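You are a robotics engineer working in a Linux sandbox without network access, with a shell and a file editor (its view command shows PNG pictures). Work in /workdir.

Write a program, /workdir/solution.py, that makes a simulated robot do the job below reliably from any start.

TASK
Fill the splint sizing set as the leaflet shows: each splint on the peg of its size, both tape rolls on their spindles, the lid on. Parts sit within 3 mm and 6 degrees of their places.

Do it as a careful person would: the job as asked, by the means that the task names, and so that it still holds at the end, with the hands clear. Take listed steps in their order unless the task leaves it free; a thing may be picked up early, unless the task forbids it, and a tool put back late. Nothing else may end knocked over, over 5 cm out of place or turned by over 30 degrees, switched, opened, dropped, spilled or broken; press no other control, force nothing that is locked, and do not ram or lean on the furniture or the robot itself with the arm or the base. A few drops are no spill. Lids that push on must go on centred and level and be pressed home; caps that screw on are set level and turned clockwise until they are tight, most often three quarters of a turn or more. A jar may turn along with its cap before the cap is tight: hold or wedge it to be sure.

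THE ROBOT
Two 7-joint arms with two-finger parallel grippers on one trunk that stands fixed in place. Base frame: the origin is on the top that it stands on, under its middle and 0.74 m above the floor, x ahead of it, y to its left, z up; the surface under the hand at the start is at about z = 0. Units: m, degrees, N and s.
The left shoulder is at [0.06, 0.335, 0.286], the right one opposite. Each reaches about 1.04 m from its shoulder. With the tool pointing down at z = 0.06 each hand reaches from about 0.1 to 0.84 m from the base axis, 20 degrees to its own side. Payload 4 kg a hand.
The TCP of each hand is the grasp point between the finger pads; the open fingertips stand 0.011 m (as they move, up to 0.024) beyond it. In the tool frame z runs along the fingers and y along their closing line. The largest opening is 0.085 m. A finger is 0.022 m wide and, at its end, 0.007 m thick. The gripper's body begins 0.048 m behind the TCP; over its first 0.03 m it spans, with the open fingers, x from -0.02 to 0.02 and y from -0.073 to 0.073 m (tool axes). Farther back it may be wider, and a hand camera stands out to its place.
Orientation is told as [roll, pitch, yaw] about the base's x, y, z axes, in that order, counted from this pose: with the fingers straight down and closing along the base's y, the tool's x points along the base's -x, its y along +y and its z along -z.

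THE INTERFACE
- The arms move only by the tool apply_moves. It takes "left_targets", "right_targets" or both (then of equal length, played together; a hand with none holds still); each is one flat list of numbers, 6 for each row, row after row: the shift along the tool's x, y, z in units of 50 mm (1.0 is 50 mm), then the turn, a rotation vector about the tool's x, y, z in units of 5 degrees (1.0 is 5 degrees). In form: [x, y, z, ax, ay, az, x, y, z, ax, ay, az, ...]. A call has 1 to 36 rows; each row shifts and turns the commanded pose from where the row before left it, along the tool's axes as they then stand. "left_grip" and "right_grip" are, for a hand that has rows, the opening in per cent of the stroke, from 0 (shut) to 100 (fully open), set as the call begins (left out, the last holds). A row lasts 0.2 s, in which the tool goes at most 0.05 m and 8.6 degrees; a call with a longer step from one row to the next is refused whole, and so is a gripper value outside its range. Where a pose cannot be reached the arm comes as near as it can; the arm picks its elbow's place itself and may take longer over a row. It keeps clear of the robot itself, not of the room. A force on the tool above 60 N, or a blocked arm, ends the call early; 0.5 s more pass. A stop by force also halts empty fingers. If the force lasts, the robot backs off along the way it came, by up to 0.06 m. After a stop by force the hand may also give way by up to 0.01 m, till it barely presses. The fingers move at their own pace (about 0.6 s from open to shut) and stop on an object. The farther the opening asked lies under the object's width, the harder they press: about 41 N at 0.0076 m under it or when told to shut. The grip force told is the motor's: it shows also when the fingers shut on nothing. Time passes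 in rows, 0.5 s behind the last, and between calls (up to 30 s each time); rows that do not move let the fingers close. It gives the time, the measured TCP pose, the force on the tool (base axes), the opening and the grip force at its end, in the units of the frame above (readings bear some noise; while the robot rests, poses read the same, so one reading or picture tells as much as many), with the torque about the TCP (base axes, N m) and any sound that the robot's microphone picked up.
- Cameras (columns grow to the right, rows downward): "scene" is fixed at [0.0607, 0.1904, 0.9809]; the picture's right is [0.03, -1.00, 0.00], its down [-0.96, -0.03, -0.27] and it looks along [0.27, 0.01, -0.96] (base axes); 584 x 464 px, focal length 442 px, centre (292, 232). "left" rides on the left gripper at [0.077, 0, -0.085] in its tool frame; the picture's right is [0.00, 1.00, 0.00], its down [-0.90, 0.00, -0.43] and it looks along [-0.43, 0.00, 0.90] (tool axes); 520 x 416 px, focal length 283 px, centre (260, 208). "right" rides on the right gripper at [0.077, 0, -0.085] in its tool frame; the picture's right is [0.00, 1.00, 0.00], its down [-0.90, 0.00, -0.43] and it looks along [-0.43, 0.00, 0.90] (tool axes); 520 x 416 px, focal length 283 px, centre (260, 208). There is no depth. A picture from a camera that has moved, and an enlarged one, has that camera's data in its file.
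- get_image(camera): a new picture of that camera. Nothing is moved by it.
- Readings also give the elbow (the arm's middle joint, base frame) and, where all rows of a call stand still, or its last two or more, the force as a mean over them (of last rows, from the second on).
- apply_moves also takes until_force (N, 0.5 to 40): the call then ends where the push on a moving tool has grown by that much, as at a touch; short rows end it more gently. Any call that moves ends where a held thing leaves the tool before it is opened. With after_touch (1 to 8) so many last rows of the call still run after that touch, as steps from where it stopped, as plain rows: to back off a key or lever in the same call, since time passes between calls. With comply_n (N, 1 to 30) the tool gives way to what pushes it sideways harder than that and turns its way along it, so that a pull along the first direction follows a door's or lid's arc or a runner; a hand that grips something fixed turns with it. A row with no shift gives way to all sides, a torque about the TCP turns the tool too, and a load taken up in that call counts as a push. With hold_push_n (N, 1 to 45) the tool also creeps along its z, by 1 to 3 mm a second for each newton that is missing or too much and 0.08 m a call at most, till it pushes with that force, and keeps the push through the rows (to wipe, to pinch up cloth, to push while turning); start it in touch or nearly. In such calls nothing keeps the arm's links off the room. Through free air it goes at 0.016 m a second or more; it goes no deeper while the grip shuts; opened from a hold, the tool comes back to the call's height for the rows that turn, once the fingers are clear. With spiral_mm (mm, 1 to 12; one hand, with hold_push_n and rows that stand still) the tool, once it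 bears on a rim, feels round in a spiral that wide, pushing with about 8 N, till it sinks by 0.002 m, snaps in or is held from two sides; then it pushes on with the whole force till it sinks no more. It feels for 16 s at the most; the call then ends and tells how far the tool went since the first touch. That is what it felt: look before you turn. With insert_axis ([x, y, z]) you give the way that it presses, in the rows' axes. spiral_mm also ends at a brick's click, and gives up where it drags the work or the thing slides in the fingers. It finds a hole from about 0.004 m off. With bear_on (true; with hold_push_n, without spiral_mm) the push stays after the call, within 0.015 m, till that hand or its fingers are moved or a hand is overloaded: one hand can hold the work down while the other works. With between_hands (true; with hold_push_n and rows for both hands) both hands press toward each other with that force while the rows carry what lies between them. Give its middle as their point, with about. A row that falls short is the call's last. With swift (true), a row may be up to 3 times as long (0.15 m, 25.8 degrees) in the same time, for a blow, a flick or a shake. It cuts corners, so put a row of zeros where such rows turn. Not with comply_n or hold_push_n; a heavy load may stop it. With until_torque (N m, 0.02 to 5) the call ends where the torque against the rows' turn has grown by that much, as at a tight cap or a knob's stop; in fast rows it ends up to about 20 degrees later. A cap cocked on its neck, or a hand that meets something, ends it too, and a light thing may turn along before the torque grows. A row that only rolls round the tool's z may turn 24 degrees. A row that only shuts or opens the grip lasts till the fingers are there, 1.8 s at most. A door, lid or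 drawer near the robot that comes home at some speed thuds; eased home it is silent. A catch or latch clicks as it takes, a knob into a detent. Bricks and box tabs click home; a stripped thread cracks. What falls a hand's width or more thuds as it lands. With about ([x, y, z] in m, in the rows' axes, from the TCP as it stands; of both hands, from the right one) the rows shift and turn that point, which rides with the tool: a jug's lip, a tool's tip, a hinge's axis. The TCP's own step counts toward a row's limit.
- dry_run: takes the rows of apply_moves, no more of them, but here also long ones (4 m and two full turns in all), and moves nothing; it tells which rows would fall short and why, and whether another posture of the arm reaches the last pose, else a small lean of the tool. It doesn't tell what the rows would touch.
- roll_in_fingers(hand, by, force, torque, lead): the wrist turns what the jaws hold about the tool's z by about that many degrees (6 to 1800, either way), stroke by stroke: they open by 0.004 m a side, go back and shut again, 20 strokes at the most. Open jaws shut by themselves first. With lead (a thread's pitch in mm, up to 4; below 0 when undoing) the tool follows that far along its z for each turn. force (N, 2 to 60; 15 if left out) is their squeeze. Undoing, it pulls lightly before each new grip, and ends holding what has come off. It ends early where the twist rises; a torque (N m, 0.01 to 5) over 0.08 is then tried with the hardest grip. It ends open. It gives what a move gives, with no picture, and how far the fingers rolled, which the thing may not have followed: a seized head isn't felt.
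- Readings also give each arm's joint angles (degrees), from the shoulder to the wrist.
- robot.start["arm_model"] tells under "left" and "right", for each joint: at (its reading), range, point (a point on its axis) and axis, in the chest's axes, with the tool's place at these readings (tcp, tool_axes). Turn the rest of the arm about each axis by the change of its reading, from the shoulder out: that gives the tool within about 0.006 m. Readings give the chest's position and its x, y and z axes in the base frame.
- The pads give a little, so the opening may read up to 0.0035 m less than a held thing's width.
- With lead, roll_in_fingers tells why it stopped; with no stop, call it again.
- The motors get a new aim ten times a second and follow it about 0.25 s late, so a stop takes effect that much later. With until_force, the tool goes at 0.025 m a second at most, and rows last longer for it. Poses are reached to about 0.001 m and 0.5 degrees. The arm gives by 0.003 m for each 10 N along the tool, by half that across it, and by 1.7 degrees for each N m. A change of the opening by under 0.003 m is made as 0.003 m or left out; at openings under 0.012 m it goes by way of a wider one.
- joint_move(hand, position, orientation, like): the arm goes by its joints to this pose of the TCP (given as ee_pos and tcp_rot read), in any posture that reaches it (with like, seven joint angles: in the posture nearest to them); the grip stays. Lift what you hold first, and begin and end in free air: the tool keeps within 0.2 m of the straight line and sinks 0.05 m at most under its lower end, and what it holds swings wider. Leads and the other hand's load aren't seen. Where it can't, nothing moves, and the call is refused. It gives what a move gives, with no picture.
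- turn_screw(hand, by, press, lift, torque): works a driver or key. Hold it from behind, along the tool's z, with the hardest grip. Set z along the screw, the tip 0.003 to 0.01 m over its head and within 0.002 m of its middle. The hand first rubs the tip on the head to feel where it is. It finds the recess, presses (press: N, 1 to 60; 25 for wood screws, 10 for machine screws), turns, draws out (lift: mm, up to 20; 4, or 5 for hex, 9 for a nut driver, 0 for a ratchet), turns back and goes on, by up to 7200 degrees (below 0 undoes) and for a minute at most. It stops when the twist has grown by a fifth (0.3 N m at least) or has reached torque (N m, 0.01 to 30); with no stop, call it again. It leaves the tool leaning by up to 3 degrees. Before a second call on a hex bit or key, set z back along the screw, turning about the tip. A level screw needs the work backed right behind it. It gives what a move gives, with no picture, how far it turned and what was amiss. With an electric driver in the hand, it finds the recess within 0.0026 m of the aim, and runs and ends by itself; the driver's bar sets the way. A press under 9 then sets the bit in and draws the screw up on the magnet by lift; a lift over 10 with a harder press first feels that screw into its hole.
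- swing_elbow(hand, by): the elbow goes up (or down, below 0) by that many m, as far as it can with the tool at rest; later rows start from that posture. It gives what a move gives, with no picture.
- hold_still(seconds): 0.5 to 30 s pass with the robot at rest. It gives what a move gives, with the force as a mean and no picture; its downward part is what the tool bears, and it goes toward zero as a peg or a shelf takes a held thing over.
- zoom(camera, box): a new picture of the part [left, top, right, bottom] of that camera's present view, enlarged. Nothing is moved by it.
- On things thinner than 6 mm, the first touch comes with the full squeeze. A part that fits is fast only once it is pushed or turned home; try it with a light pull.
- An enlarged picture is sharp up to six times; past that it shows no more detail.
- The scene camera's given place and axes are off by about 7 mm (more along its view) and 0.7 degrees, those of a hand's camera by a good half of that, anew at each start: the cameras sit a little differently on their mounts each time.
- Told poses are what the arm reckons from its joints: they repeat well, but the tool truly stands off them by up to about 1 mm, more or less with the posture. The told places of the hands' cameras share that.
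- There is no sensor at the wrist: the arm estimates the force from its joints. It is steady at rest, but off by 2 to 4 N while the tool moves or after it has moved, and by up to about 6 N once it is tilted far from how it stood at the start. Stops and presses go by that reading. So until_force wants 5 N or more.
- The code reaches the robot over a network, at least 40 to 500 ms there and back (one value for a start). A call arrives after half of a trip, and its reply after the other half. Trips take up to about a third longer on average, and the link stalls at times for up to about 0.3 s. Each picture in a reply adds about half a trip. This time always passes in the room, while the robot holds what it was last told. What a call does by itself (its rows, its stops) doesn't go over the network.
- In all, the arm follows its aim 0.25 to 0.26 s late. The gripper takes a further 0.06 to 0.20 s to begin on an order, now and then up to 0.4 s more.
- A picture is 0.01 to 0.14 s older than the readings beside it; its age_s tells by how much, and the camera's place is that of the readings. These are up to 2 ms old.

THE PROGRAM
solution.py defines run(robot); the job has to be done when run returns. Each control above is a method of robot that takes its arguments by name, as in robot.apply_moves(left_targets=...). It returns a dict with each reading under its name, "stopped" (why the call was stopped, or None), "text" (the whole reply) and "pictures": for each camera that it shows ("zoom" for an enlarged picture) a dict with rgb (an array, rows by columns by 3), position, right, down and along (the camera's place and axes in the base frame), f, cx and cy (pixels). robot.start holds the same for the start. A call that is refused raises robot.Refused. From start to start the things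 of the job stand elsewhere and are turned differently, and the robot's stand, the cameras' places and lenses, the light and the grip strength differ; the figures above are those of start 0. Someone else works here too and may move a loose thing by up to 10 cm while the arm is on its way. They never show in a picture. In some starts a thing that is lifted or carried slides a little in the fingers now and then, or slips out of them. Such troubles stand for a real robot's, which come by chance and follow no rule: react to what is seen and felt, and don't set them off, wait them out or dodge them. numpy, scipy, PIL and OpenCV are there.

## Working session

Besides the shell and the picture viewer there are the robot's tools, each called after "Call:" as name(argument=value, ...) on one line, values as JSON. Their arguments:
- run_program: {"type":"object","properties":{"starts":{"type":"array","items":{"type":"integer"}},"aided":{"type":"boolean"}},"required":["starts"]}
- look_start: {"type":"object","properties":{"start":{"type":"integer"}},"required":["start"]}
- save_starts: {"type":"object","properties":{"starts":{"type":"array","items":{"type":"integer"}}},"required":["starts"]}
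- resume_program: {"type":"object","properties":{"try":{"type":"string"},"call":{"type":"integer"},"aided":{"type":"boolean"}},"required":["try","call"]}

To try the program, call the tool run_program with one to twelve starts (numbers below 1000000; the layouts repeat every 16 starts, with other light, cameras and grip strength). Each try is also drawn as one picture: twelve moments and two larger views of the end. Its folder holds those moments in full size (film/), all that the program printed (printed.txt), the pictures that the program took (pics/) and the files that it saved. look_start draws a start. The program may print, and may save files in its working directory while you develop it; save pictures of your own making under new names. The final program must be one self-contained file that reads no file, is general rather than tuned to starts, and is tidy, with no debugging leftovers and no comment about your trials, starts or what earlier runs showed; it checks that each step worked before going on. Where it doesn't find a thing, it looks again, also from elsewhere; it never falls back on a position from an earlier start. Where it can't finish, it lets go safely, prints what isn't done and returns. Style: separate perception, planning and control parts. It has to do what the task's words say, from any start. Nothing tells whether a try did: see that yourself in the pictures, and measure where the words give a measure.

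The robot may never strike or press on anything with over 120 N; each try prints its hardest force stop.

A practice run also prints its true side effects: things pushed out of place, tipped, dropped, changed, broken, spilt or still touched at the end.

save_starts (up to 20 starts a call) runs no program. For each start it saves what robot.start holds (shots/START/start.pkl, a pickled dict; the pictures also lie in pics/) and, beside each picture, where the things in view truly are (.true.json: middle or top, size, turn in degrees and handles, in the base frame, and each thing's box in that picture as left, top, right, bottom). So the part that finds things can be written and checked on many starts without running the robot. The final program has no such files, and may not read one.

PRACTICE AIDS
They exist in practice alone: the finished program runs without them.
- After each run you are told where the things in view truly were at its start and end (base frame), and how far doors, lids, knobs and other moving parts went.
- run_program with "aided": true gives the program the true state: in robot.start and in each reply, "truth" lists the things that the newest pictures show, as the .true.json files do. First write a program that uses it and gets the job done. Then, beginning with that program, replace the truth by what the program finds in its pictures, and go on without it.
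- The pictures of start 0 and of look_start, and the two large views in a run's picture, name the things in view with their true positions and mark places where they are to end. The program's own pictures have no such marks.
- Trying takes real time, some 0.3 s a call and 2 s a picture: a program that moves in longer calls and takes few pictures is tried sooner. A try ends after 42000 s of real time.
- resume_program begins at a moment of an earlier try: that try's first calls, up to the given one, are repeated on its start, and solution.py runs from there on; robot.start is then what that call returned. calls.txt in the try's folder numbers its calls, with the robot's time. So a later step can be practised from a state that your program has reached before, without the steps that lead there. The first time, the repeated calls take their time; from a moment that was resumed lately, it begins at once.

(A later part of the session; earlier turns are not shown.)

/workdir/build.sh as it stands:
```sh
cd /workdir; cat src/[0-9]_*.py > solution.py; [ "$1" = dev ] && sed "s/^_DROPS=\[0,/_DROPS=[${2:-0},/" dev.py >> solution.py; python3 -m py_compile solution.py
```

```bash
cd /workdir && sed -n 360,710p src/4_control.py; cat dev.py; cat sm.sh
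```

```text
        for spot in sorted(self.world.bare, key=lambda spot: np.linalg.norm(spot - centre)):
            if len(targets) < 7 and all(np.linalg.norm(spot - other) > 0.28 for other in targets):
                targets.append(spot)
        for target in targets:
            with suppress(Setback):
                for view in itertools.islice(self.overview(target), 3 if target is centre else 2):
                    yield [view]
            yield [self.robot.look()]

    def inspect(self, part, patience=1):
        """Looks at a part from close by, from more sides if its window does not show. False if it is not there."""
        seen_from, scores, arm, hits, misses = [], np.zeros(360), self.robot.active, 0, 0
        while hits + misses < 5 and misses < hits + patience:
            try:
                if seen_from or not self.faces(arm, part):
                    arm = self.face(part, seen_from)
            except Setback:
                if hits:
                    break
                raise
            before, view = part.pose, self.measure(arm, part)
            seen_from.append(bearing(self.recent[-1], part.middle))
            if view is None:
                misses += 1
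                continue
            hits += 1
            if part.kind != "splint" or not part.upright:
                return True
            if apart(before, part.pose) > 4 * MM:
                scores[:] = 0
            scores += spin_scores(view, part, self.world)
            if (yaw := best_spin(scores)) is not None:
                part.pose = part.pose @ frame(yaw=yaw - part.yaw)
                return True
        return hits > misses

    def examine(self, part):
        """Makes out a part that may lie any way, from close views of several sides. False if it is not there."""
        world, last, found, views, seen_from = self.world, part.pose, [], [], []
        while len(seen_from) < min(4, len(found) + 2):
            arm = self.face(part, seen_from)
            wide = self.picture(arm, part)
            seen_from.append(bearing(wide, part.middle))
            patch = min(stray_patches(wide, part, world, part.middle[2]), default=None,
                        key=lambda patch: patch.misses(part.middle))
            if patch is None or patch.misses(part.middle) > (0.05 if found else 0.13):
                continue
            found.append(patch)
            views.append(self.robot.zoom(arm, wide, patch.point, 0.06))
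            part.pose = shifted(part.pose, crossing(found) - part.middle)
            if len(found) > 1 and (fit := fit_fallen(found, views, part, world)).support > 0.6:
                part.pose = fit.pose
                return True
        part.pose = last
        return False

    def review(self):
        """Looks over the filled stand from its front; what does not look right counts as not seated."""
        world = self.world
        behind = yaw_of(world.stand) + np.array([50, 130])
        arm = self.face_point(carry(world.stand, UP * PEG_TOP), 0.26, behind)
        wide = self.picture(arm)
        self.check_stand(arm, wide)
        for part in world.parts[:-1]:
            part.pose = world.seat_of(part)
            close = self.robot.zoom(arm, wide, part.middle, 0.04)
            if (pose := confirm(wide, close, part, world)) is not None:
                part.pose = pose
                if part.kind == "splint" and (yaw := best_spin(spin_scores(close, part, world))) is not None:
                    part.pose = pose @ frame(yaw=yaw - part.yaw)
            part.seated = pose is not None and world.in_place(part)
        world.reviewed = True

    def face(self, part, seen_from=(), only=None):
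        return self.face_point(part.middle, 0.28 if part.kind == "lid" else 0.24, seen_from, part, only)

    def face_point(self, target, distance, seen_from, subject=None, only=None):
        """Aims a calibrated camera at a point; returns its arm."""
        arm = self.robot.go_and_face(target, distance, seen_from, subject, only)
        if not arm.camera.calibrated:
            self.calibrate(arm)
            self.robot.go_and_face(target, distance, seen_from, subject, arm)
        return arm

    @staticmethod
    def faces(arm, part):
        """Whether a hand's camera has a part close in front of it already."""
        x, y, z = carry(inverse(arm.tool), part.middle)
        return arm.camera.calibrated and np.hypot(x, y) < 0.02 and 0.06 < z < 0.2

    def measure(self, arm, part):
        """Updates a part's pose from where the hand is; returns the close view, or None if it is not there."""
        world, wide = self.world, self.picture(arm, part)
        if world.on_stand(part):
            self.check_stand(arm, wide)
        last, guesses = part.pose, [part.pose]
        nearest = min((match.pose for match in standing([wide], part, world)), default=None,
                      key=lambda pose: apart(pose, last))
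        if nearest is not None and apart(nearest, last) < 0.15:
            guesses.insert(0 if part.on_table else 1, nearest)
        for part.pose in guesses:
            close = self.robot.zoom(arm, wide, part.middle, 0.055 if part.kind == "lid" else 0.045)
            if (pose := confirm(wide, close, part, world)) is not None:
                part.pose = pose
                return close
        part.pose = last
        return None


class Handling:
    """Picks parts up, carries them and puts them down, checking each step."""

    def __init__(self, robot, looking, planner, world):
        self.robot, self.looking, self.planner, self.world = robot, looking, planner, world

    def transfer(self, part, aside=False):
        """One move of a part: to its seat, or to a spot from where it can be taken better."""
        plan = self.planner.transfer(part, self.robot.starts(), self.robot.active.side, aside)
        if plan is None:
            self.planner.refused.clear()
            raise Blocked(f"no hand can take the {part.name}")
        arm = self.robot.arms[plan.side]
        if not arm.camera.calibrated:
            self.looking.measure(self.looking.face(part, only=arm), part)
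            return self.transfer(part, aside)
        self.pick(arm, part, plan)
        if plan.spin is None:
            self.put_down(arm, plan.goal)
        else:
            self.put_on_stand(arm, plan.spin)

    def pick(self, arm, part, plan):
        grasp, points, before = plan.grasp, body_points(plan.opening), part.pose
        self.robot.travel(arm, drawn_back(grasp, points), plan.opening)
        view = self.looking.measure(arm, part)
        if view is None:
            self.planner.refused.append((arm.side, grasp))
            raise Setback(f"the {part.name} does not show where it was")
        (length,), (angle,) = step_sizes(np.array([before, part.pose]))
        if length > 6 * MM or angle > 10:
            raise Setback(f"the {part.name} has been moved")
        grasp = part.pose @ inverse(before) @ grasp
        if self.planner.obstacles(arm.side, [part], tight=plan.tight).access(grasp, points, SPARE / 3) < -1.5 * MM:
            raise Setback(f"something is in the way at the {part.name}")
        if not arm.reaches(line(arm.aim, grasp)):
            self.planner.refused.append((arm.side, grasp))
            raise Setback(f"the {part.name} is out of reach this way")
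        arm.glide(grasp @ frame(-UP * 0.07))
        if arm.feel_towards(grasp) > 3 * MM:
            self.planner.refused.append((arm.side, grasp))
            raise Setback(f"the fingers met something at the {part.name}")
        self.grip(arm, part)
        arm.glide(shifted(arm.aim, UP * 0.035), 8 * MM)
        arm.glide(lifted(arm.aim, arm.points))

    def grip(self, arm, part):
        opened, width = arm.opening, part.width_in(inverse(arm.tool) @ part.pose)
        arm.set_opening(width - SQUEEZE)
        arm.load, arm.hold, arm.sighted = part, inverse(arm.tool) @ part.pose, None
        arm.hold[1, 3] -= carry(arm.hold, part.centre)[1]
        if not arm.gripping or arm.opening > width + 3 * MM:
            arm.load = None
            arm.set_opening(opened)
            raise Setback(f"the fingers have missed the {part.name}")
        self.world.reviewed &= part.kind == "lid"
        self.check_hold(arm, self.robot.look(arm))

    def check_hold(self, arm, wide):
        """Sees whether the held part has slid in the fingers since the last look, and allows for that."""
        part = arm.load
        if not arm.gripping:
            raise Setback(f"the {part.name} has slipped out")
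        close = self.robot.zoom(arm, wide, arm.tool[:3, 3] + 8 * MM * arm.tool[:3, 2], 0.045)
        fit = fit_held(close, part, arm.tool, arm.hold)
        if fit.support < 0.6:
            return
        now, first = inverse(arm.tool) @ fit.pose, arm.sighted is None
        before = arm.hold if first else arm.sighted
        (length,), (angle,) = step_sizes(np.array([before @ frame(part.centre), now @ frame(part.centre)]))
        noise = 2.5 if first else 1.0 if part.kind == "splint" else 0.0
        if length > noise * MM or angle > 1.2 * noise:
            arm.hold, arm.sighted = now @ inverse(before) @ arm.hold, now
        elif first:
            arm.sighted = now

    def hover(self, arm, goal):
        """Carries the held part over a goal; returns the picture taken there."""
        part = arm.load
        self.robot.travel(arm, lifted(goal @ inverse(arm.hold), arm.points))
        part.pose = arm.tool @ arm.hold
        view = self.looking.picture(arm, part)
        self.check_hold(arm, view)
        return view

    def room_at(self, arm, goal):
        """Whether the hand can leave the held part at a goal and open there."""
        obstacles, points = self.planner.obstacles(arm.side, [arm.load]), body_points(arm.load_width + PLAY)
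        return obstacles.access(goal @ inverse(arm.hold), points, SPARE / 3) > -2 * MM

    def put_on_stand(self, arm, spin):
        part, world = arm.load, self.world
        clear, play = (0.085 - LEDGE, 3 * MM) if part.kind == "lid" else (PEG_TOP - PLATE_TOP + 6 * MM, 8 * MM)
        for _ in range(4):
            if not self.room_at(arm, world.seat_of(part, spin)):
                break
            self.looking.check_stand(arm, self.hover(arm, world.seat_of(part, spin)))
            goal = world.seat_of(part, spin)
            if apart(goal @ inverse(arm.hold), arm.aim) < 5 * MM:
                if self.lower(arm, goal, clear) < play:
                    return self.let_go(arm, goal)
                arm.glide(lifted(arm.aim, arm.points), 0.015)
        raise Setback(f"the {part.name} does not go on")

    def put_down(self, arm, goal):
        part = arm.load
        self.hover(arm, goal)
        taken = min(solid.distance(carry(goal, part.shape[0].points)).min() for solid in self.world.solids([part]))
        if taken < 0 or not self.room_at(arm, goal) or self.lower(arm, goal, 0.06) > 6 * MM:
            raise Setback(f"something lies where the {part.name} was to go")
        self.let_go(arm, goal)

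    @staticmethod
    def lower(arm, goal, clear):
        """Lowers the held part until it rests; returns how far above its goal that is."""
        tool, beyond = goal @ inverse(arm.hold), 2 * MM
        arm.glide(shifted(tool, UP * (arm.aim - tool)[2, 3]))
        arm.glide(shifted(tool, UP * clear), 0.02)
        return arm.feel_towards(shifted(tool, -UP * beyond)) - beyond

    @staticmethod
    def let_go(arm, pose):
        opening = arm.load_width + PLAY
        arm.load.pose, arm.load = pose, None
        arm.set_opening(opening)
        arm.glide(drawn_back(arm.aim, body_points(opening)), 0.02)

    def recover(self):
        """After a setback: the hand comes up, and what it still holds goes down on a free spot."""
        arm = self.robot.active
        if (part := arm.load) is not None:
            part.pose = arm.tool @ arm.hold
            if not arm.gripping:
                part.pose, arm.load = frame(part.pose[:3, 3] * (1, 1, 0), part.yaw), None
                part.doubtful, self.world.reviewed = True, False
        if lowest(arm.aim, arm.points) < CRUISE - 5 * MM:
            arm.follow(line(arm.aim, lifted(arm.aim, arm.points), 0.015))
        if arm.load is not None:
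            if (goal := self.planner.set_down(arm.side, arm.aim, part, arm.hold)) is None:
                raise Setback(f"there is no room to put the {part.name} down")
            self.put_down(arm, goal)

    def stand_down(self):
        """Ends with empty hands that touch nothing; as a last resort the load is lowered where it is."""
        for _ in range(3):
            with suppress(*MISHAPS):
                return self.recover()
        arm = self.robot.active
        if arm.load is not None:
            with suppress(*MISHAPS):
                arm.feel_towards(shifted(arm.aim, -UP * lowest(arm.aim, arm.points)))
                self.let_go(arm, arm.tool @ arm.hold)


class Job:
    """The steps of the leaflet, each repeated until the pictures show that it is done."""

    def __init__(self, robot):
        self.world = World()
        self.planner = Planner(self.world)
        self.robot = Robot(robot, self.planner)
        self.looking = Looking(self.robot, self.world)
        self.handling = Handling(self.robot, self.looking, self.planner, self.world)

    def run(self):
        self.looking.survey()
        self.planner.choose_parking()
        failures = Counter()
        for _ in range(4 * len(self.world.parts)):
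            waiting = [part for part in self.world.parts if self.is_due(part) and failures[part] < TURNS]
            if not waiting:
                return
            part = min(waiting, key=lambda part: failures[part])
            self.work_on(part)
            failures[part] += self.is_due(part)

    def is_due(self, part):
        return not part.seated and (part is not self.world.lid or self.world.filled)

    def work_on(self, part):
        """Goes to a part again and again until it is seen in its place, or has had its turn."""
        mishaps = Counter()
        self.planner.refused.clear()
        for _ in range(ATTEMPTS):
            if not self.is_due(part) or mishaps[Lost] or mishaps[Blocked] > 3:
                return
            try:
                self.advance(part)
            except MISHAPS as mishap:
                print(f"{part.name}: {mishap}")
                mishaps[type(mishap)] += 1
                part.doubtful |= sum(mishaps.values()) % 3 == 0

    def advance(self, part):
        """Looks at a part and, if it is not in its place, makes the next move with it."""
        world = self.world
        self.handling.recover()
        if world.stand_moved:
            self.looking.seek_stand(self.robot.active)
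            world.stand_moved = False
        self.looking.locate(part)
        part.seated = world.in_place(part) and (part is not world.lid or world.reviewed)
        if part.seated:
            return
        if part is world.lid and not world.reviewed:
            if not part.on_table:
                return self.handling.transfer(part, aside=True)
            self.looking.review()
        if self.is_due(part):
            try:
                self.handling.transfer(part)
            except Blocked:
                if not self.make_room(part):
                    raise

    def make_room(self, part):
        """Moves a part that is in the way of another one to a free spot. False if there is none to move."""
        for other in self.planner.neighbours(part):
            with suppress(Blocked, Lost):
                other.seated = False
                self.looking.locate(other)
                self.handling.transfer(other, aside=True)
                return True
        return False


def run(robot):
    job = Job(robot)
    try:
        job.run()
    except MISHAPS as mishap:
        print(f"Stopped: {mishap}")
    job.handling.stand_down()
    left = [part.name for part in job.world.parts if not part.seated]
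    print("Not done: " + ", ".join(left) if left else "The set is filled and closed.")


# ---------------- DEV LAYER ----------------
import time as _time, sys as _sys, pickle as _pickle
np.set_printoptions(precision=1, suppress=True, linewidth=200)
_T=[0.0]; _N=[0]; _LOG=open('dev.txt','w'); _TRUE={}; _JOB=[None]; _LAST={}
def _log(*a): print(f'[{_T[0]:.0f}s c{_N[0]}]',*a,file=_LOG,flush=True)
def _p(pose): return 'None' if pose is None else f'{pose[:3,3]*1e3} y{yaw_of(pose):.1f} t{tilt_of(pose):.1f}'
def _key(t):
    n=t['name']
    if 'splint' in n: return n.split()[0]
    if 'tape' in n: return 'tape'
    return {'sizing set lid':'navy','sizing stand':'stand'}.get(n,n)
def _truth(r):
    tr=r.get('truth')
    if not tr: return
    things=[t for t in (tr['things'] if isinstance(tr,dict) else tr) if 'centre' in t]
    tapes=[t for t in things if 'tape' in t['name']]
    for t in things:
        k=_key(t); c=np.array(t['centre'])
        if k=='tape':
            if len(tapes)==2: k='tape%d'%[x is t for x in tapes].index(True)
            else: k=min([x for x in ('tape0','tape1') if x in _TRUE] or ['tape0'],key=lambda x:np.linalg.norm(_TRUE[x][0]-c) if x in _TRUE else 0)
        old=_TRUE.get(k); _TRUE[k]=(c,t['yaw'],t['tilt'])
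        J=_JOB[0]; held=[a.load.colour for a in J.robot.arms.values() if a.load is not None] if J else []
        if held: _LAST['held']=held[0]
        if old is not None and not k.startswith(_LAST.get('held','?')):
            if np.linalg.norm(old[0]-c)>.0019 or abs(wrap(old[1]-t['yaw']))>1.5 or abs(old[2]-t['tilt'])>1.5:
                _log('## TRUTH moved',k,old[0]*1e3,old[1:],'->',c*1e3,t['yaw'],t['tilt'])
def _err(p,pose):
    m=carry(pose,UP*p.height/2); ks=[k for k in _TRUE if k.startswith(p.colour)]
    if not ks: return ''
    c,y,t=min((_TRUE[k] for k in ks),key=lambda x:np.linalg.norm(x[0]-m))
    return f' | true-est {(c-m)*1e3} y{wrap(y-yaw_of(pose)):.0f} tilt {t}/{tilt_of(pose):.0f}'
class _Spy:
    def __init__(s,r): s._r=r; s.start=r.start; s.Refused=r.Refused; _truth(r.start)
    def __getattr__(s,n):
        f=getattr(s._r,n)
        def g(**k):
            try: r=f(**k)
            except s._r.Refused as e: _log('REFUSED',n,e); raise
            if _N[0]>1600: raise SystemExit('too many calls')
            _N[0]+=1; _T[0]=r.get('t',_T[0]) or _T[0]
            if r.get('stopped'): _log('  stop:',n,r['stopped'][:130])
            if n=='dry_run' and 'every row' not in r['text']: _log('  dry:',r['text'][:300])
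            if r.get('sound') or 'hear' in r['text'] or 'thud' in r['text']: _log('  sound:',r.get('sound'),[l for l in r['text'].split('\n') if 'hear' in l or 'thud' in l])
            if n in('get_image','zoom'): _truth(r)
            return r
        return g
def _wrap(owner,name,show):
    f=owner[name] if isinstance(owner,dict) else getattr(owner,name)
    def g(*a,**k):
        try: r=f(*a,**k)
        except Setback as e: _log('  !!',name,e) if name=='advance' else _log('  ~',name,e); raise
        except Exception as e:
            import traceback; _log('  !!ERR',traceback.format_exc()); raise
        m=show(r,*a,**k)
        if m: _log(name,m)
        return r
    if isinstance(owner,dict): owner[name]=g
    else: setattr(owner,name,staticmethod(g) if isinstance(owner.__dict__[name],staticmethod) else g)
_G=globals()
_f=lambda r:f'{_p(r.pose)} sup {r.support:.2f} seen {r.seen:.2f}'
_wrap(Job,'__init__',lambda r,s,*a:_JOB.__setitem__(0,s))
_wrap(_G,'fit_stand',lambda r,*a,**k:_f(r))
_wrap(_G,'fit_lid',lambda r,v,w,*a,**k:_f(r)+_err(w.lid,r.pose))
_wrap(_G,'fit_resting',lambda r,v,p,*a:p.colour+' '+_f(r)+_err(p,r.pose))
_wrap(_G,'fit_on_post',lambda r,v,p,w:p.colour+f' d{(r.pose-w.seat_of(p))[:3,3]*1e3} sup {r.support:.2f} seen {r.seen:.2f} col {colour_share(v,p,r.pose):.2f}'+_err(p,r.pose))
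def _held(r,v,p,tool,hold,*a,**k):
    h=inverse(tool)@r.pose; m=UP*p.height/2 if p.kind!='lid' else UP*.082
    return f'{p.colour} d{(carry(h,m)-carry(hold,m))*1e3} rot{Rotation.from_matrix(h[:3,:3]@hold[:3,:3].T).as_rotvec(degrees=True)} sup {r.support:.2f} seen {r.seen:.2f} col {colour_share(v,p,r.pose):.2f}'+_err(p,tool@hold)
_wrap(_G,'fit_held',_held)
_wrap(_G,'best_spin',lambda r,s:f'{None if r is None else round(wrap(r),1)} max {s.max():.1f}')
_best=best_spin
def _spin(r,v,p,w):
    if p.colour not in _TRUE: return ''
    ty=_TRUE[p.colour][1]; b=_best(r); e=v.eye-p.middle
    return f'SPIN {p.colour} post {int(w.on_stand(p))} off {wrap(bearing(v,p.middle)-ty+90):.0f} elev {np.degrees(np.arctan2(np.hypot(*e[:2]),e[2])):.0f} max {r.max():.1f} err {None if b is None else round(wrap(b-ty),1)}'
_wrap(_G,'spin_scores',_spin)
_wrap(_G,'calibrate_mount',lambda r,c,*a:f'{c.mount[:3,3]*1e3} {Rotation.from_matrix(c.mount[:3,:3]).as_rotvec(degrees=True)*10}/10 {_p(r)}')
_wrap(Planner,'transfer',lambda r,s,p,*a:f'== {p.name} '+('None' if r is None else f'{r.side} yaw {yaw_of(r.grasp):.0f} lean {lean_of(r.grasp):.0f} open {r.opening*1e3:.0f} {'TIGHT ' if r.tight else ''}{'ENDWISE ' if p.width_in(inverse(r.grasp)@p.pose)!=p.width else ''}spin {r.spin} goal {_p(r.goal)}'))
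_wrap(Looking,'survey',lambda r,s:' '.join([_p(s.world.stand),'leaf',_p(s.world.leaflet)]+[p.colour+str(None if p.pose is None else (p.pose[:2,3]*1e3).round()) for p in s.world.parts]))
_wrap(Arm,'feel_towards',lambda r,s,g,*a,**k:f'short {r*1e3:.1f} err{(s.tool-g)[:3,3]*1e3}')
_wrap(Arm,'set_opening',lambda r,s,o:f'{o*1e3:.1f} -> {s.opening*1e3:.1f} F {s.squeeze}')
_wrap(Robot,'drive',lambda r,s,a,g,*b:f'{a.side} {(g[:3,3]*1e3).round()} y{yaw_of(g):.0f} l{lean_of(g):.0f} roll {a.roll:.0f} elb {np.linalg.norm(a.elbow-Posture(a.side,a.tool).elbow[0])*1e3:.0f}'+(f' w {a.opening*1e3:.1f} F {a.squeeze}' if a.load else ''))
_wrap(World,'in_place',lambda r,s,p:f'{p.name} {r} {_p(inverse(s.seat_of(p))@p.pose)}' if s.on_stand(p) else '')
_wrap(_G,'fit_fallen',lambda r,f,v,p,w:p.colour+' '+_f(r)+_err(p,r.pose))
_wrap(Looking,'examine',lambda r,s,p:f'{p.colour} {r}')
_wrap(Looking,'guesses',lambda r,*a:str([(g[:2,3]*1e3).round() for g in r]))
_wrap(Looking,'review',lambda r,s:'#R flagged '+str([p.colour for p in s.world.parts[:-1] if not p.seated]))
_wrap(Job,'advance',lambda *a,**k:'')
_wrap(Arm,'turn_joints',lambda r,s,g,a:f'{s.side} -> {s.angles} want {a} err{(s.tool-g)[:3,3]*1e3}')
_wrap(Planner,'untwist',lambda r,*a:f'from {a[-2]} '+('NONE' if r is None else f'rise {(r[0]-a[-3])[2,3]:.2f}'))
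_wrap(Robot,'back_out',lambda r,s,a:str(a.dead_ends))
_wrap(Job,'make_room',lambda r,s,p:f'#R {p.colour} {r}')
_DROPS=[0,0.35]
_drive0=Robot.drive; _RNG=[None]
def _dropdrive(s,arm,goal,opening=None):
    if _RNG[0] is None: _RNG[0]=np.random.default_rng(int(np.asarray(s.robot.start['pictures']['scene']['rgb']).sum()))
    if arm.load is not None and _DROPS[0]>0 and apart(arm.aim,goal)>.05 and _RNG[0].random()<_DROPS[1]:
        path=s.planner.route(s.obstacles(arm),arm.aim,goal,arm.roll,arm.points)
        if path and len(path)>3 and arm.reaches(path[:10]):
            k=int(_RNG[0].integers(1,min(8,len(path)-1))); _DROPS[0]-=1
            arm.move(path[:k]); arm.follow(path[k:k+2],arm.load_width+3*MM)
            raise Setback(f'FORCED DROP {arm.load.colour} at {(path[k][:3,3]*1e3).round()}')
    return _drive0(s,arm,goal,opening)
Robot.drive=_dropdrive
_run=run
def run(robot):
    t=_time.process_time(); _run(_Spy(robot)); _log('END cpu',round(_time.process_time()-t))
    for k,v in _TRUE.items(): _log('TRUE',k,v[0]*1e3,v[1:])
# summary of dev logs: sh sm.sh 014
for d in /workdir/runs/$1_*; do echo "== $d $(grep END $d/dev.txt)"; grep -E "!!|##|#R|stop:.*(left|slip|held|above|block)|REFUSED|sound|dry:|NONE|in_place.*False" $d/dev.txt | cut -c1-${2:-190} | head -${3:-25}; done
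```

```bash
cd /workdir && ls && ls runs | tail -20 && sh sm.sh 019 200 40 | sed -n '/start61/,$p'
```

```text
__pycache__
build.sh
dev.py
dev.txt
e1.py
e2.py
e3.py
e4.py
e5.py
e6.py
e7.py
ed.py
kin0.py
m.png
mont.py
o1.txt
o2.txt
off.py
pics
runs
shots
sm.sh
solution.py
sp.py
src
src_v1
src_v2
src_v3
src_v4
start0
sv.py
t1.py
t10.py
t11.py
t12.py
t13.py
t14.py
t15.py
t16.py
t17.py
t18.py
t19.py
t2.py
t20.py
t21.py
t3.py
t4.py
t5.py
t6.py
t7.py
t8.py
t9.py
tl.py
v
xlib.py
017_start12
017_start15
017_start6
017_start7
017_start8
017_start9
018_start32
018_start34
018_start36
018_start37
018_start39
018_start41
018_start43
018_start44
018_start45
018_start46
019_start48
019_start50
019_start60
019_start61
== /workdir/runs/019_start61 [976s c843] END cpu 44
[153s c127]   sound: None ['heard: thud']
[153s c127]   !! advance FORCED DROP blue at [293. 346. 135.]
[172s c146] ## TRUTH moved red [416. 395.  23.] (95.0, 0) -> [470. 402.  23.] 96.0 0
[184s c156]   stop: apply_moves stopped in row 19 (left hand): the force on the tool changed by as much as was asked; the commanded pose now lies on the row's lin
[194s c169]   !! advance the blue splint (size 6) does not show where it was
[254s c227]   sound: None ['heard: thud']
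[254s c227]   !! advance FORCED DROP blue at [536. 471. 132.]
[289s c257]   !! advance FORCED DROP blue at [615. 616. 130.]
[378s c338]   !! advance the blue splint (size 6) cannot be found
[433s c383]   !! advance FORCED DROP purple at [339. 217. 133.]
[463s c406] ## TRUTH moved green [364. 191.  48.] (-133.0, 0) -> [365. 191.  48.] -143.0 0
[470s c412] ## TRUTH moved green [365. 191.  48.] (-143.0, 0) -> [364. 191.  48.] -146.0 0
[477s c416]   stop: apply_moves stopped in row 20 (left hand): the force on the tool changed by as much as was asked; the commanded pose now lies on the row's lin
[753s c639]   stop: apply_moves stopped in row 13 (left hand): the force on the tool changed by as much as was asked; the commanded pose now lies on the row's lin
[870s c745]   !! advance the blue splint (size 6) cannot be found
[976s c843]   !! advance the blue splint (size 6) cannot be found
```

```bash
cd /workdir && awk -F'[[s]' '$2>=250 && $2<=385' runs/019_start61/dev.txt | cut -c1-210 | grep -v fit_stand | head -90; ls runs/019_start61; tail -14 runs/019_start61/dev.txt
```

```text
[254s c227]   sound: None ['heard: thud']
[254s c227]   !! advance FORCED DROP blue at [536. 471. 132.]
[256s c229] drive left [529. 458. 164.] y165 l6 roll 26 elb 45
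[260s c232] untwist from [ 42.1  45.  -46.6  81.5  28.7  71.5 128.1] rise 0.00
[263s c233] turn_joints left -> [ 17.1  36.5   0.3  82.5  -3.3  66.5 153.9] want [ 17.   36.4   0.   82.7  -3.   66.2 153.4] err[ 0.1  0.1 -0.2]
[263s c233] drive left [538. 461. 164.] y45 l6 roll 154 elb 6
[266s c237] drive left [591. 650. 150.] y105 l30 roll 122 elb 1
[266s c239] fit_fallen blue [622.9 616.   17.6] y-121.3 t98.0 sup 0.87 seen 1.00 | true-est [-0.  -0.9 -0.1] y56 tilt 100/98
[266s c239] examine blue True
[266s c241] fit_resting blue [622.8 615.4  17.6] y-121.6 t98.0 sup 0.87 seen 1.00 | true-est [ 0.2 -0.4 -0.1] y57 tilt 100/98
[266s c241] transfer == blue splint (size 6) left yaw 58 lean -48 open 38 spin None goal [540. 560.   0.] y120.0 t0.0
[272s c243] untwist from [-42.8  51.   59.1 122.1  45.6   0.5  70. ] rise 0.00
[276s c244] turn_joints left -> [ -3.8  37.    0.  120.6  95.5  41.2  31.1] want [ -4.   37.1   0.  120.7  95.7  41.4  30.5] err[-0.1  0.2 -0.2]
[276s c244] drive left [552. 500. 123.] y58 l-48 roll 31 elb 6
[276s c246] fit_resting blue [623.8 616.6  17.6] y-121.3 t98.0 sup 0.70 seen 1.00 | true-est [-0.9 -1.4 -0.1] y56 tilt 100/98
[282s c249] feel_towards short -0.4 err[ 0.3  0.1 -0.3]
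[284s c250] set_opening 22.1 -> 25.5 F 18.3
[284s c252] fit_held blue d[-1.6 -0.1  0.8] rot[ 0.1 -0.4  0.1] sup 0.81 seen 0.58 col 0.75 | true-est [-1.  -1.4 -0.1] y61 tilt 99/98
[289s c257]   !! advance FORCED DROP blue at [615. 616. 130.]
[296s c261] drive left [619. 643. 164.] y-90 l6 roll -64 elb 1
[300s c264] untwist from [ 44.1  52.9 -28.8  55.2  18.6  72.8  51.4] rise 0.00
[302s c265] turn_joints left -> [33.1 50.  -0.6 55.5 -5.2 71.9 64.2] want [32.7 49.9  0.  55.9 -5.5 71.5 64.3] err[-0.2 -0.4 -0. ]
[302s c265] drive left [614. 651. 164.] y150 l6 roll 64 elb 8
[302s c266] examine blue False
[302s c268] fit_resting blue [622.7 644.9   0. ] y-83.9 t0.0 sup 0.11 seen 1.00 | true-est [ 75.3 115.1 -11. ] y56 tilt 100/0
[307s c270] drive left [619. 643. 164.] y-90 l6 roll -51 elb 64
[307s c272] fit_resting blue [623.  648.3   0. ] y-83.9 t0.0 sup 0.13 seen 1.00 | true-est [ 75.  111.7 -11. ] y56 tilt 100/0
[307s c272] guesses []
[309s c274] drive left [626. 678. 274.] y-105 l6 roll -38 elb 34
[309s c275] guesses []
[313s c277] drive left [640. 627. 274.] y135 l6 roll 76 elb 2
[313s c278] guesses []
[316s c280] drive left [538. 627. 263.] y-165 l30 roll 43 elb 14
[316s c281] guesses []
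[316s c282] guesses []
[320s c284] drive left [784. 433. 275.] y-165 l18 roll -2 elb 26
[320s c285] guesses []
[321s c287] drive left [738. 398. 263.] y-150 l30 roll -23 elb 70
[321s c288] guesses []
[321s c289] guesses []
[325s c291] untwist from [-12.2  12.7  56.5 104.1  -6.1  66.  -59.5] rise 0.00
[329s c292] turn_joints left -> [ 32.3   9.5   1.5 102.7   6.   66.1 -73.7] want [ 33.5   9.5   0.  102.8   6.1  66.  -73.9] err[-0.2  0.   0.1]
[329s c292] drive left [352. 560. 274.] y-75 l6 roll -74 elb 4
[329s c293] guesses [array([373., 332.])]
[332s c295] drive left [369. 329. 164.] y-150 l6 roll -43 elb 26
[332s c297] fit_resting blue [375.5 324.3   0. ] y0.0 t0.0 sup 0.24 seen 1.00 | true-est [322.5 435.7 -11. ] y-28 tilt 100/0
[333s c299] drive left [369. 329. 164.] y-150 l6 roll -43 elb 26
[338s c302] drive left [378. 329. 164.] y-30 l6 roll -154 elb 0
[338s c303] examine blue False
[340s c305] drive left [402. 458. 263.] y-60 l30 roll -129 elb 1
[340s c306] guesses []
[340s c307] guesses []
[342s c309] drive left [562. 320. 274.] y-75 l6 roll -113 elb 16
[342s c310] guesses []
[347s c312] untwist from [ 15.5  33.  -35.3  73.7  19.2  72.7  -4. ] rise 0.00
[349s c313] turn_joints left -> [-4.1 29.1 -0.5 74.1 -0.8 71.1 10.6] want [-4.5 28.9  0.  74.4 -1.1 70.7 10.9] err[ 0.1 -0.4 -0.2]
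[349s c313] drive left [600. 282. 274.] y165 l6 roll 11 elb 7
[349s c314] fit_lid [459. 109.  -0.] y44.8 t0.0 sup 0.98 seen 1.00 | true-est [0.  1.  0.5] y-180 tilt 0/0
[349s c314] guesses []
[349s c315] guesses []
[352s c317] drive left [248. 230. 274.] y105 l6 roll 62 elb 21
[352s c318] guesses []
[357s c320] untwist from [ 23.6 -16.7 -31.9 124.   -4.3  66.5 -51.1] rise 0.00
[360s c321] turn_joints left -> [-18.3 -14.1  -2.  124.9   5.3  66.6 -67.4] want [-21.7 -13.9   0.  124.9   6.   66.8 -69. ] err[-0.2  0.3 -0.2]
[360s c321] drive left [262. 282. 274.] y-135 l6 roll -67 elb 1
[360s c322] guesses []
[360s c323] guesses []
[364s c325] drive left [759. 162. 263.] y165 l30 roll -0 elb 19
[364s c326] guesses []
[366s c328] drive left [798. 212. 263.] y120 l30 roll 57 elb 49
[366s c329] guesses []
[366s c330] guesses []
[371s c332] untwist from [-19.3  26.1 -48.1  88.4  13.7  75.   96.8] rise 0.00
[374s c333] turn_joints left -> [-50.6  19.1  -0.6  89.6  -5.6  73.9 115.3] want [-51.3  19.    0.   89.7  -5.7  73.7 115.4] err[ 0.2  0.4 -0.2]
[374s c333] drive left [300. -18. 274.] y15 l6 roll 115 elb 7
[374s c334] guesses []
[378s c336] drive left [352. -32. 274.] y135 l6 roll 1 elb 33
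[378s c337] fit_lid [459.3 110.5  -0. ] y44.6 t0.0 sup 1.00 seen 1.00 | true-est [-0.3 -0.5  0.5] y-180 tilt 0/0
[378s c337] guesses []
[378s c338] guesses []
[378s c338]   !! advance the blue splint (size 6) cannot be found
[381s c340] drive left [195.  69. 163.] y150 l6 roll -35 elb 14
[381s c342] fit_resting purple [200.2  65.7   0. ] y0.0 t0.0 sup 0.93 seen 1.00 | true-est [-0.2  0.3  0.1] y-68 tilt 0/0
[381s c342] best_spin None max 0.5
[381s c342] spin_scores SPIN purple post 0 off 126 elev 14 max 0.5 err None
[381s c342] best_spin None max 0.5
[385s c344] drive left [205.  69. 163.] y30 l6 roll 103 elb 1
[385s c346] fit_resting purple [200.3  65.4   0. ] y0.0 t0.0 sup 0.95 seen 1.00 | true-est [-0.3  0.6  0.1] y-68 tilt 0/0
[385s c346] best_spin -68.4 max 15.4
[385s c346] spin_scores SPIN purple post 0 off 6 elev 14 max 15.4 err -0.4
calls.txt
dev.txt
film
film.png
pics
printed.txt
solution.py
[976s c843] TRUE white [387. 297.  42.] (-134.0, 0)
[976s c843] TRUE yellow [355. 264.  43.] (-134.0, 0)
[976s c843] TRUE orange [323. 232.  44.] (-135.0, 0)
[976s c843] TRUE red [290. 198.  45.] (-135.0, 0)
[976s c843] TRUE purple [428. 257.  46.] (-134.0, 0)
[976s c843] TRUE blue [698. 760.  14.] (-28.0, 100)
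[976s c843] TRUE green [365. 191.  48.] (-146.0, 0)
[976s c843] TRUE black [332. 157.  49.] (-134.0, 0)
[976s c843] TRUE tape0 [250. 158.  35.] (-130.0, 0)
[976s c843] TRUE tape1 [292. 117.  35.] (164.0, 0)
[976s c843] TRUE navy [459. 110.  47.] (-135.0, 0)
[976s c843] TRUE sizing set leaflet [595. -31. 133.] (-134.0, 0)
[976s c843] TRUE set sleeves carton [ 237. -414.   60.] (-133.0, 0)
[976s c843] TRUE set labels carton [979. 329.  60.] (-137.0, 0)
```

```bash
cd /workdir && ls runs/019_start61/pics | awk -F_ '$1>=264 && $1<=283' | grep png; sed -n 262,284p runs/019_start61/calls.txt | cut -c1-120; cat mont.py; cat tl.py
```

```text
266_left.png
267_zoom.png
270_left.png
271_zoom.png
272_left.png
273_zoom.png
277_left.png
278_zoom.png
262 295.6 s get_image
263 295.9 s dry_run
264 299.9 s apply_moves
265 301.9 s joint_move
266 302.0 s get_image
267 302.2 s get_image
268 302.4 s zoom
269 302.6 s dry_run
270 306.6 s apply_moves
271 306.7 s get_image
272 306.9 s zoom
273 307.2 s dry_run
274 308.8 s apply_moves
275 308.9 s get_image
276 309.1 s dry_run
277 313.1 s apply_moves
278 313.2 s get_image
279 313.5 s dry_run
280 316.1 s apply_moves
281 316.1 s get_image
282 316.4 s get_image
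283 316.5 s dry_run
284 319.5 s apply_moves
import sys
from PIL import Image
def mont(files,out,cols,scale=1):
    ims=[Image.open(f).convert('RGB') for f in files]
    w=max(i.width for i in ims);h=max(i.height for i in ims)
    w=int(w*scale);h=int(h*scale)
    M=Image.new('RGB',(w*cols,h*((len(ims)+cols-1)//cols)))
    for k,i in enumerate(ims):
        M.paste(i.resize((int(i.width*scale),int(i.height*scale)),Image.LANCZOS),(w*(k%cols),h*(k//cols)))
    M.save(out)
if __name__=='__main__':
    mont(sys.argv[4:],sys.argv[1],int(sys.argv[2]),float(sys.argv[3]))
import json,glob,time,sys,pickle,numpy as np
from PIL import Image
import solution as S
np.set_printoptions(precision=4,suppress=True,linewidth=170)
def pic(f):
    j=json.load(open(f[:-4]+'.json'));j['rgb']=np.array(Image.open(f).convert('RGB'));return j
def toolof(p):
    c=S.camera_pose(p);a=np.radians(25.53);M=np.eye(4);M[:3,:3]=np.array([[0,1,0],[-np.cos(a),0,-np.sin(a)],[-np.sin(a),0,np.cos(a)]]).T;M[:3,3]=S.CAMERA_IN_TOOL
    return c@np.linalg.inv(M)
def view(p,cam,hand=True,w=85):
    if isinstance(p,str): p=pic(p)
    return S.View(p,cam,S.camera_pose(p),S.placed(S.hand_shape(w)[:7],toolof(p)) if hand else ())
def truth(s): return json.load(open(f'/workdir/shots/{s%16}/pics/000_scene.true.json'))['things']
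def overlay(v,solids,sc=2):
    import cv2
    im=cv2.resize(v.smooth.clip(0,255).astype(np.uint8),None,fx=sc,fy=sc,interpolation=cv2.INTER_CUBIC)
    for s in solids: cv2.polylines(im,[np.round((v.outline(s)+.5)*sc-.5).astype(np.int32)],True,(255,0,255),1)
    return im
import re,os
def rig(run,side='left',k=0):
    """camera of a run with its table colour and mount"""
    cam=S.Camera(); fs=sorted(glob.glob(f'runs/{run}/pics/*_{side}.png'),key=lambda f:int(os.path.basename(f).split('_')[0]))
    cam.learn_table([view(f,cam) for f in fs[1:5]])
    m=[l for l in open(f'runs/{run}/dev.txt') if 'calibrate_mount' in l]
    n=[float(x) for x in re.findall(r'-?\d+\.\d*',m[k].split('calibrate_mount')[1])]
    cam.mount=S.twist(np.array(n[:3])/1e3,np.radians(n[3:6])/10); cam.calibrated=True
    return cam
```

```bash
cd /workdir && ls runs/019_start61/pics | grep png | sort -n | tail -5; ls runs/019_start61/pics | grep -c png; ls runs/019_start61/film; grep -c -E "get_image|zoom" runs/019_start61/calls.txt; awk '/get_image|zoom/{n++; if($1>=262 && $1<=283) print n, $0}' runs/019_start61/calls.txt
```

```text
885_left.png
886_scene.png
890_left.png
893_left.png
894_scene.png
316
00_0s.png
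01_44s.png
02_120s.png
03_194s.png
04_309s.png
05_470s.png
06_585s.png
07_800s.png
08_841s.png
09_918s.png
10_964s.png
11_976s.png
313
101 262 295.6 s get_image
102 266 302.0 s get_image
103 267 302.2 s get_image
104 268 302.4 s zoom
105 271 306.7 s get_image
106 272 306.9 s zoom
107 275 308.9 s get_image
108 278 313.2 s get_image
109 281 316.1 s get_image
110 282 316.4 s get_image
```

View /workdir/runs/019_start61/film.png

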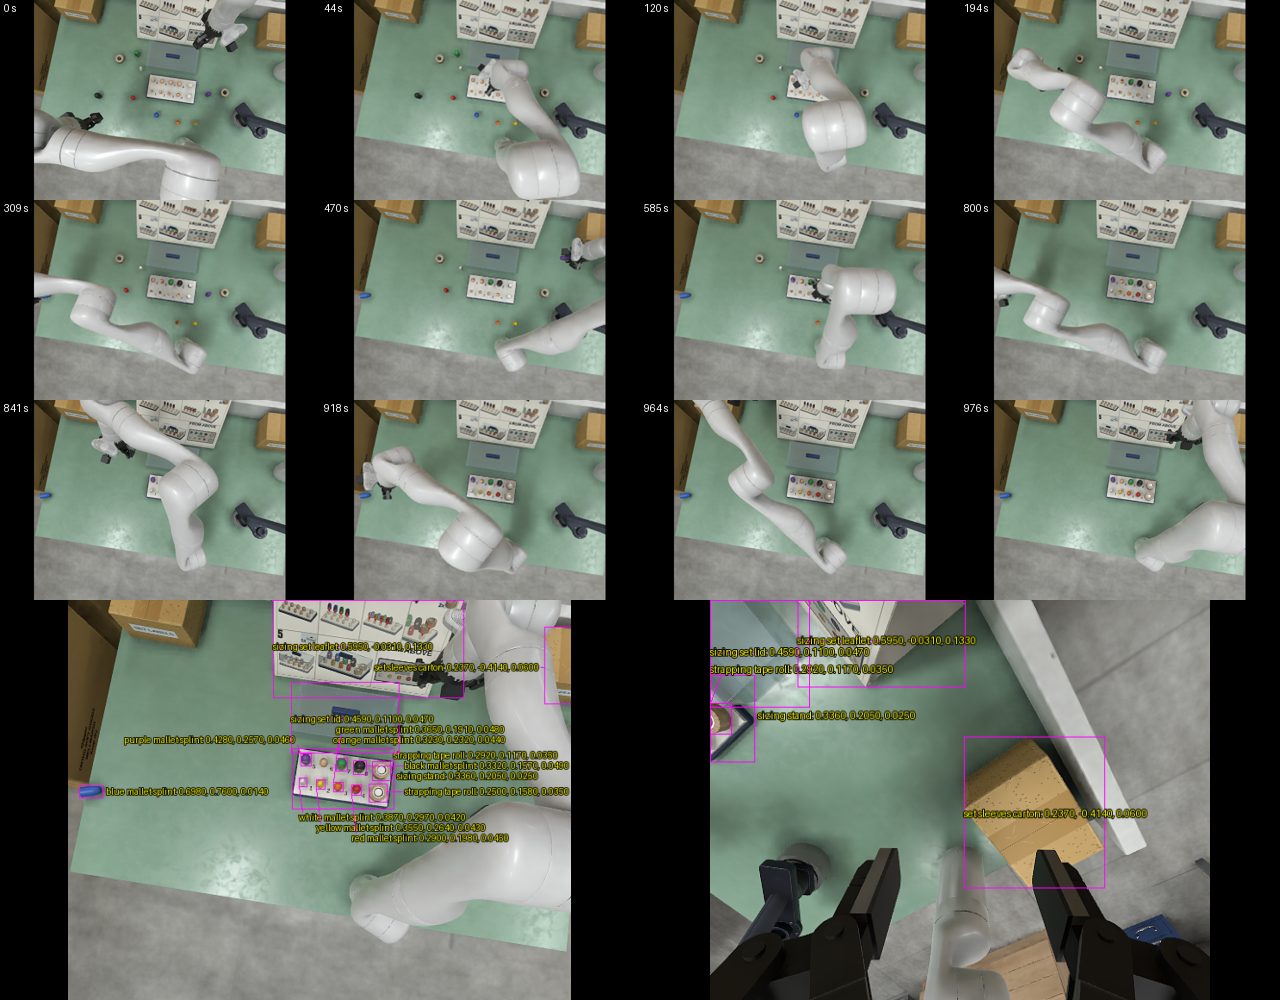

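```bash
cd /workdir && cat sv.py; sh build.sh; python3 sv.py 019_start61 2>&1 | tail -20; python3 mont.py m.png 3 0.8 runs/019_start61/pics/266_left.png runs/019_start61/pics/270_left.png runs/019_start61/pics/272_left.png runs/019_start61/pics/277_left.png runs/019_start61/pics/894_scene.png
```

```text
from tl import *
def survey(run):
    fs=sorted(glob.glob(f'runs/{run}/pics/*.png'),key=lambda f:int(os.path.basename(f).split('_')[0]))
    fs=[f for f in fs if not os.path.basename(f).startswith('000')][:9]
    cams={k:S.Camera() for k in ('left','right','scene')}
    start={k:toolof(pic(f'runs/{run}/pics/000_{k}.png')) for k in S.SIDES}; tools=dict(start)
    views=[]
    arm=lambda s:S.arm_solids(s,tools[s],S.Posture(s,tools[s]).elbow[0],.085)
    for f in fs:
        k=f.split('_')[-1][:-4]; p=pic(f)
        if k=='scene': sol=arm('left')+arm('right')
        else: tools[k]=toolof(p); a=arm(k); sol=arm(S.other_side(k))+a[:7]+a[-1:]
        views.append(S.View(p,cams[k],S.camera_pose(p),sol))
    for c in cams.values(): c.learn_table([v for v in views if v.camera is c])
    w=S.World(); votes=S.Votes(views)
    w.stand,w.lid.pose=S.find_stand(votes,w),S.find_lid(votes); w.leaflet=S.find_leaflet(votes,w)
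    w.cartons,w.bare=votes.cartons(),votes.bare_table()
    for part in w.parts[:-1]: part.pose=next((m.pose for m in S.standing(views,part,w)),None)
    return w,views,votes
if __name__=='__main__':
  for run in sys.argv[1:]:
    w,views,votes=survey(run)
    print(run,'leaf',w.leaflet[:2,3],S.yaw_of(w.leaflet)); 
    for c in w.cartons: print('carton',c.points.min(0),c.points.max(0))
    for side in S.SIDES:
        sw=np.arange(-100,101,10); tools=[S.folded(side,s) for s in sw]
        print(side,(S.Obstacles(w,side,[]).gaps(tools,S.body_points(S.STROKE))*1e3).round().astype(int))
    P=S.Planner(w);P.choose_parking();print({k:v[:2,3] for k,v in P.parking.items()})
    import cv2
    ims=[overlay(v,[S.LEAFLET_FACE.at(w.leaflet)]+w.cartons,1) for v in views[:8]]
    Image.fromarray(np.vstack([np.hstack(ims[:4]),np.hstack(ims[4:])])).resize((1560,624)).save('m.png')
019_start61 leaf [ 0.595  -0.0309] -133.99844225716987
carton [ 0.17 -0.47  0.  ] [ 0.345 -0.295  0.135]
carton [0.6881 0.4138 0.    ] [1.0747 0.8559 0.135 ]
carton [0.8242 0.2184 0.    ] [1.0782 0.5048 0.135 ]
left [14 20 20 20 20 20 20 20 20 20 20 20 20 20 20 20 20 20 20 20 20]
right [ 20  19 -19 -50 -73 -83 -84 -76 -56 -25  10  20  20  20  20  20  20  20  20  20  14]
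{'left': array([0.06, 0.63]), 'right': array([ 0.3554, -0.2779])}
```

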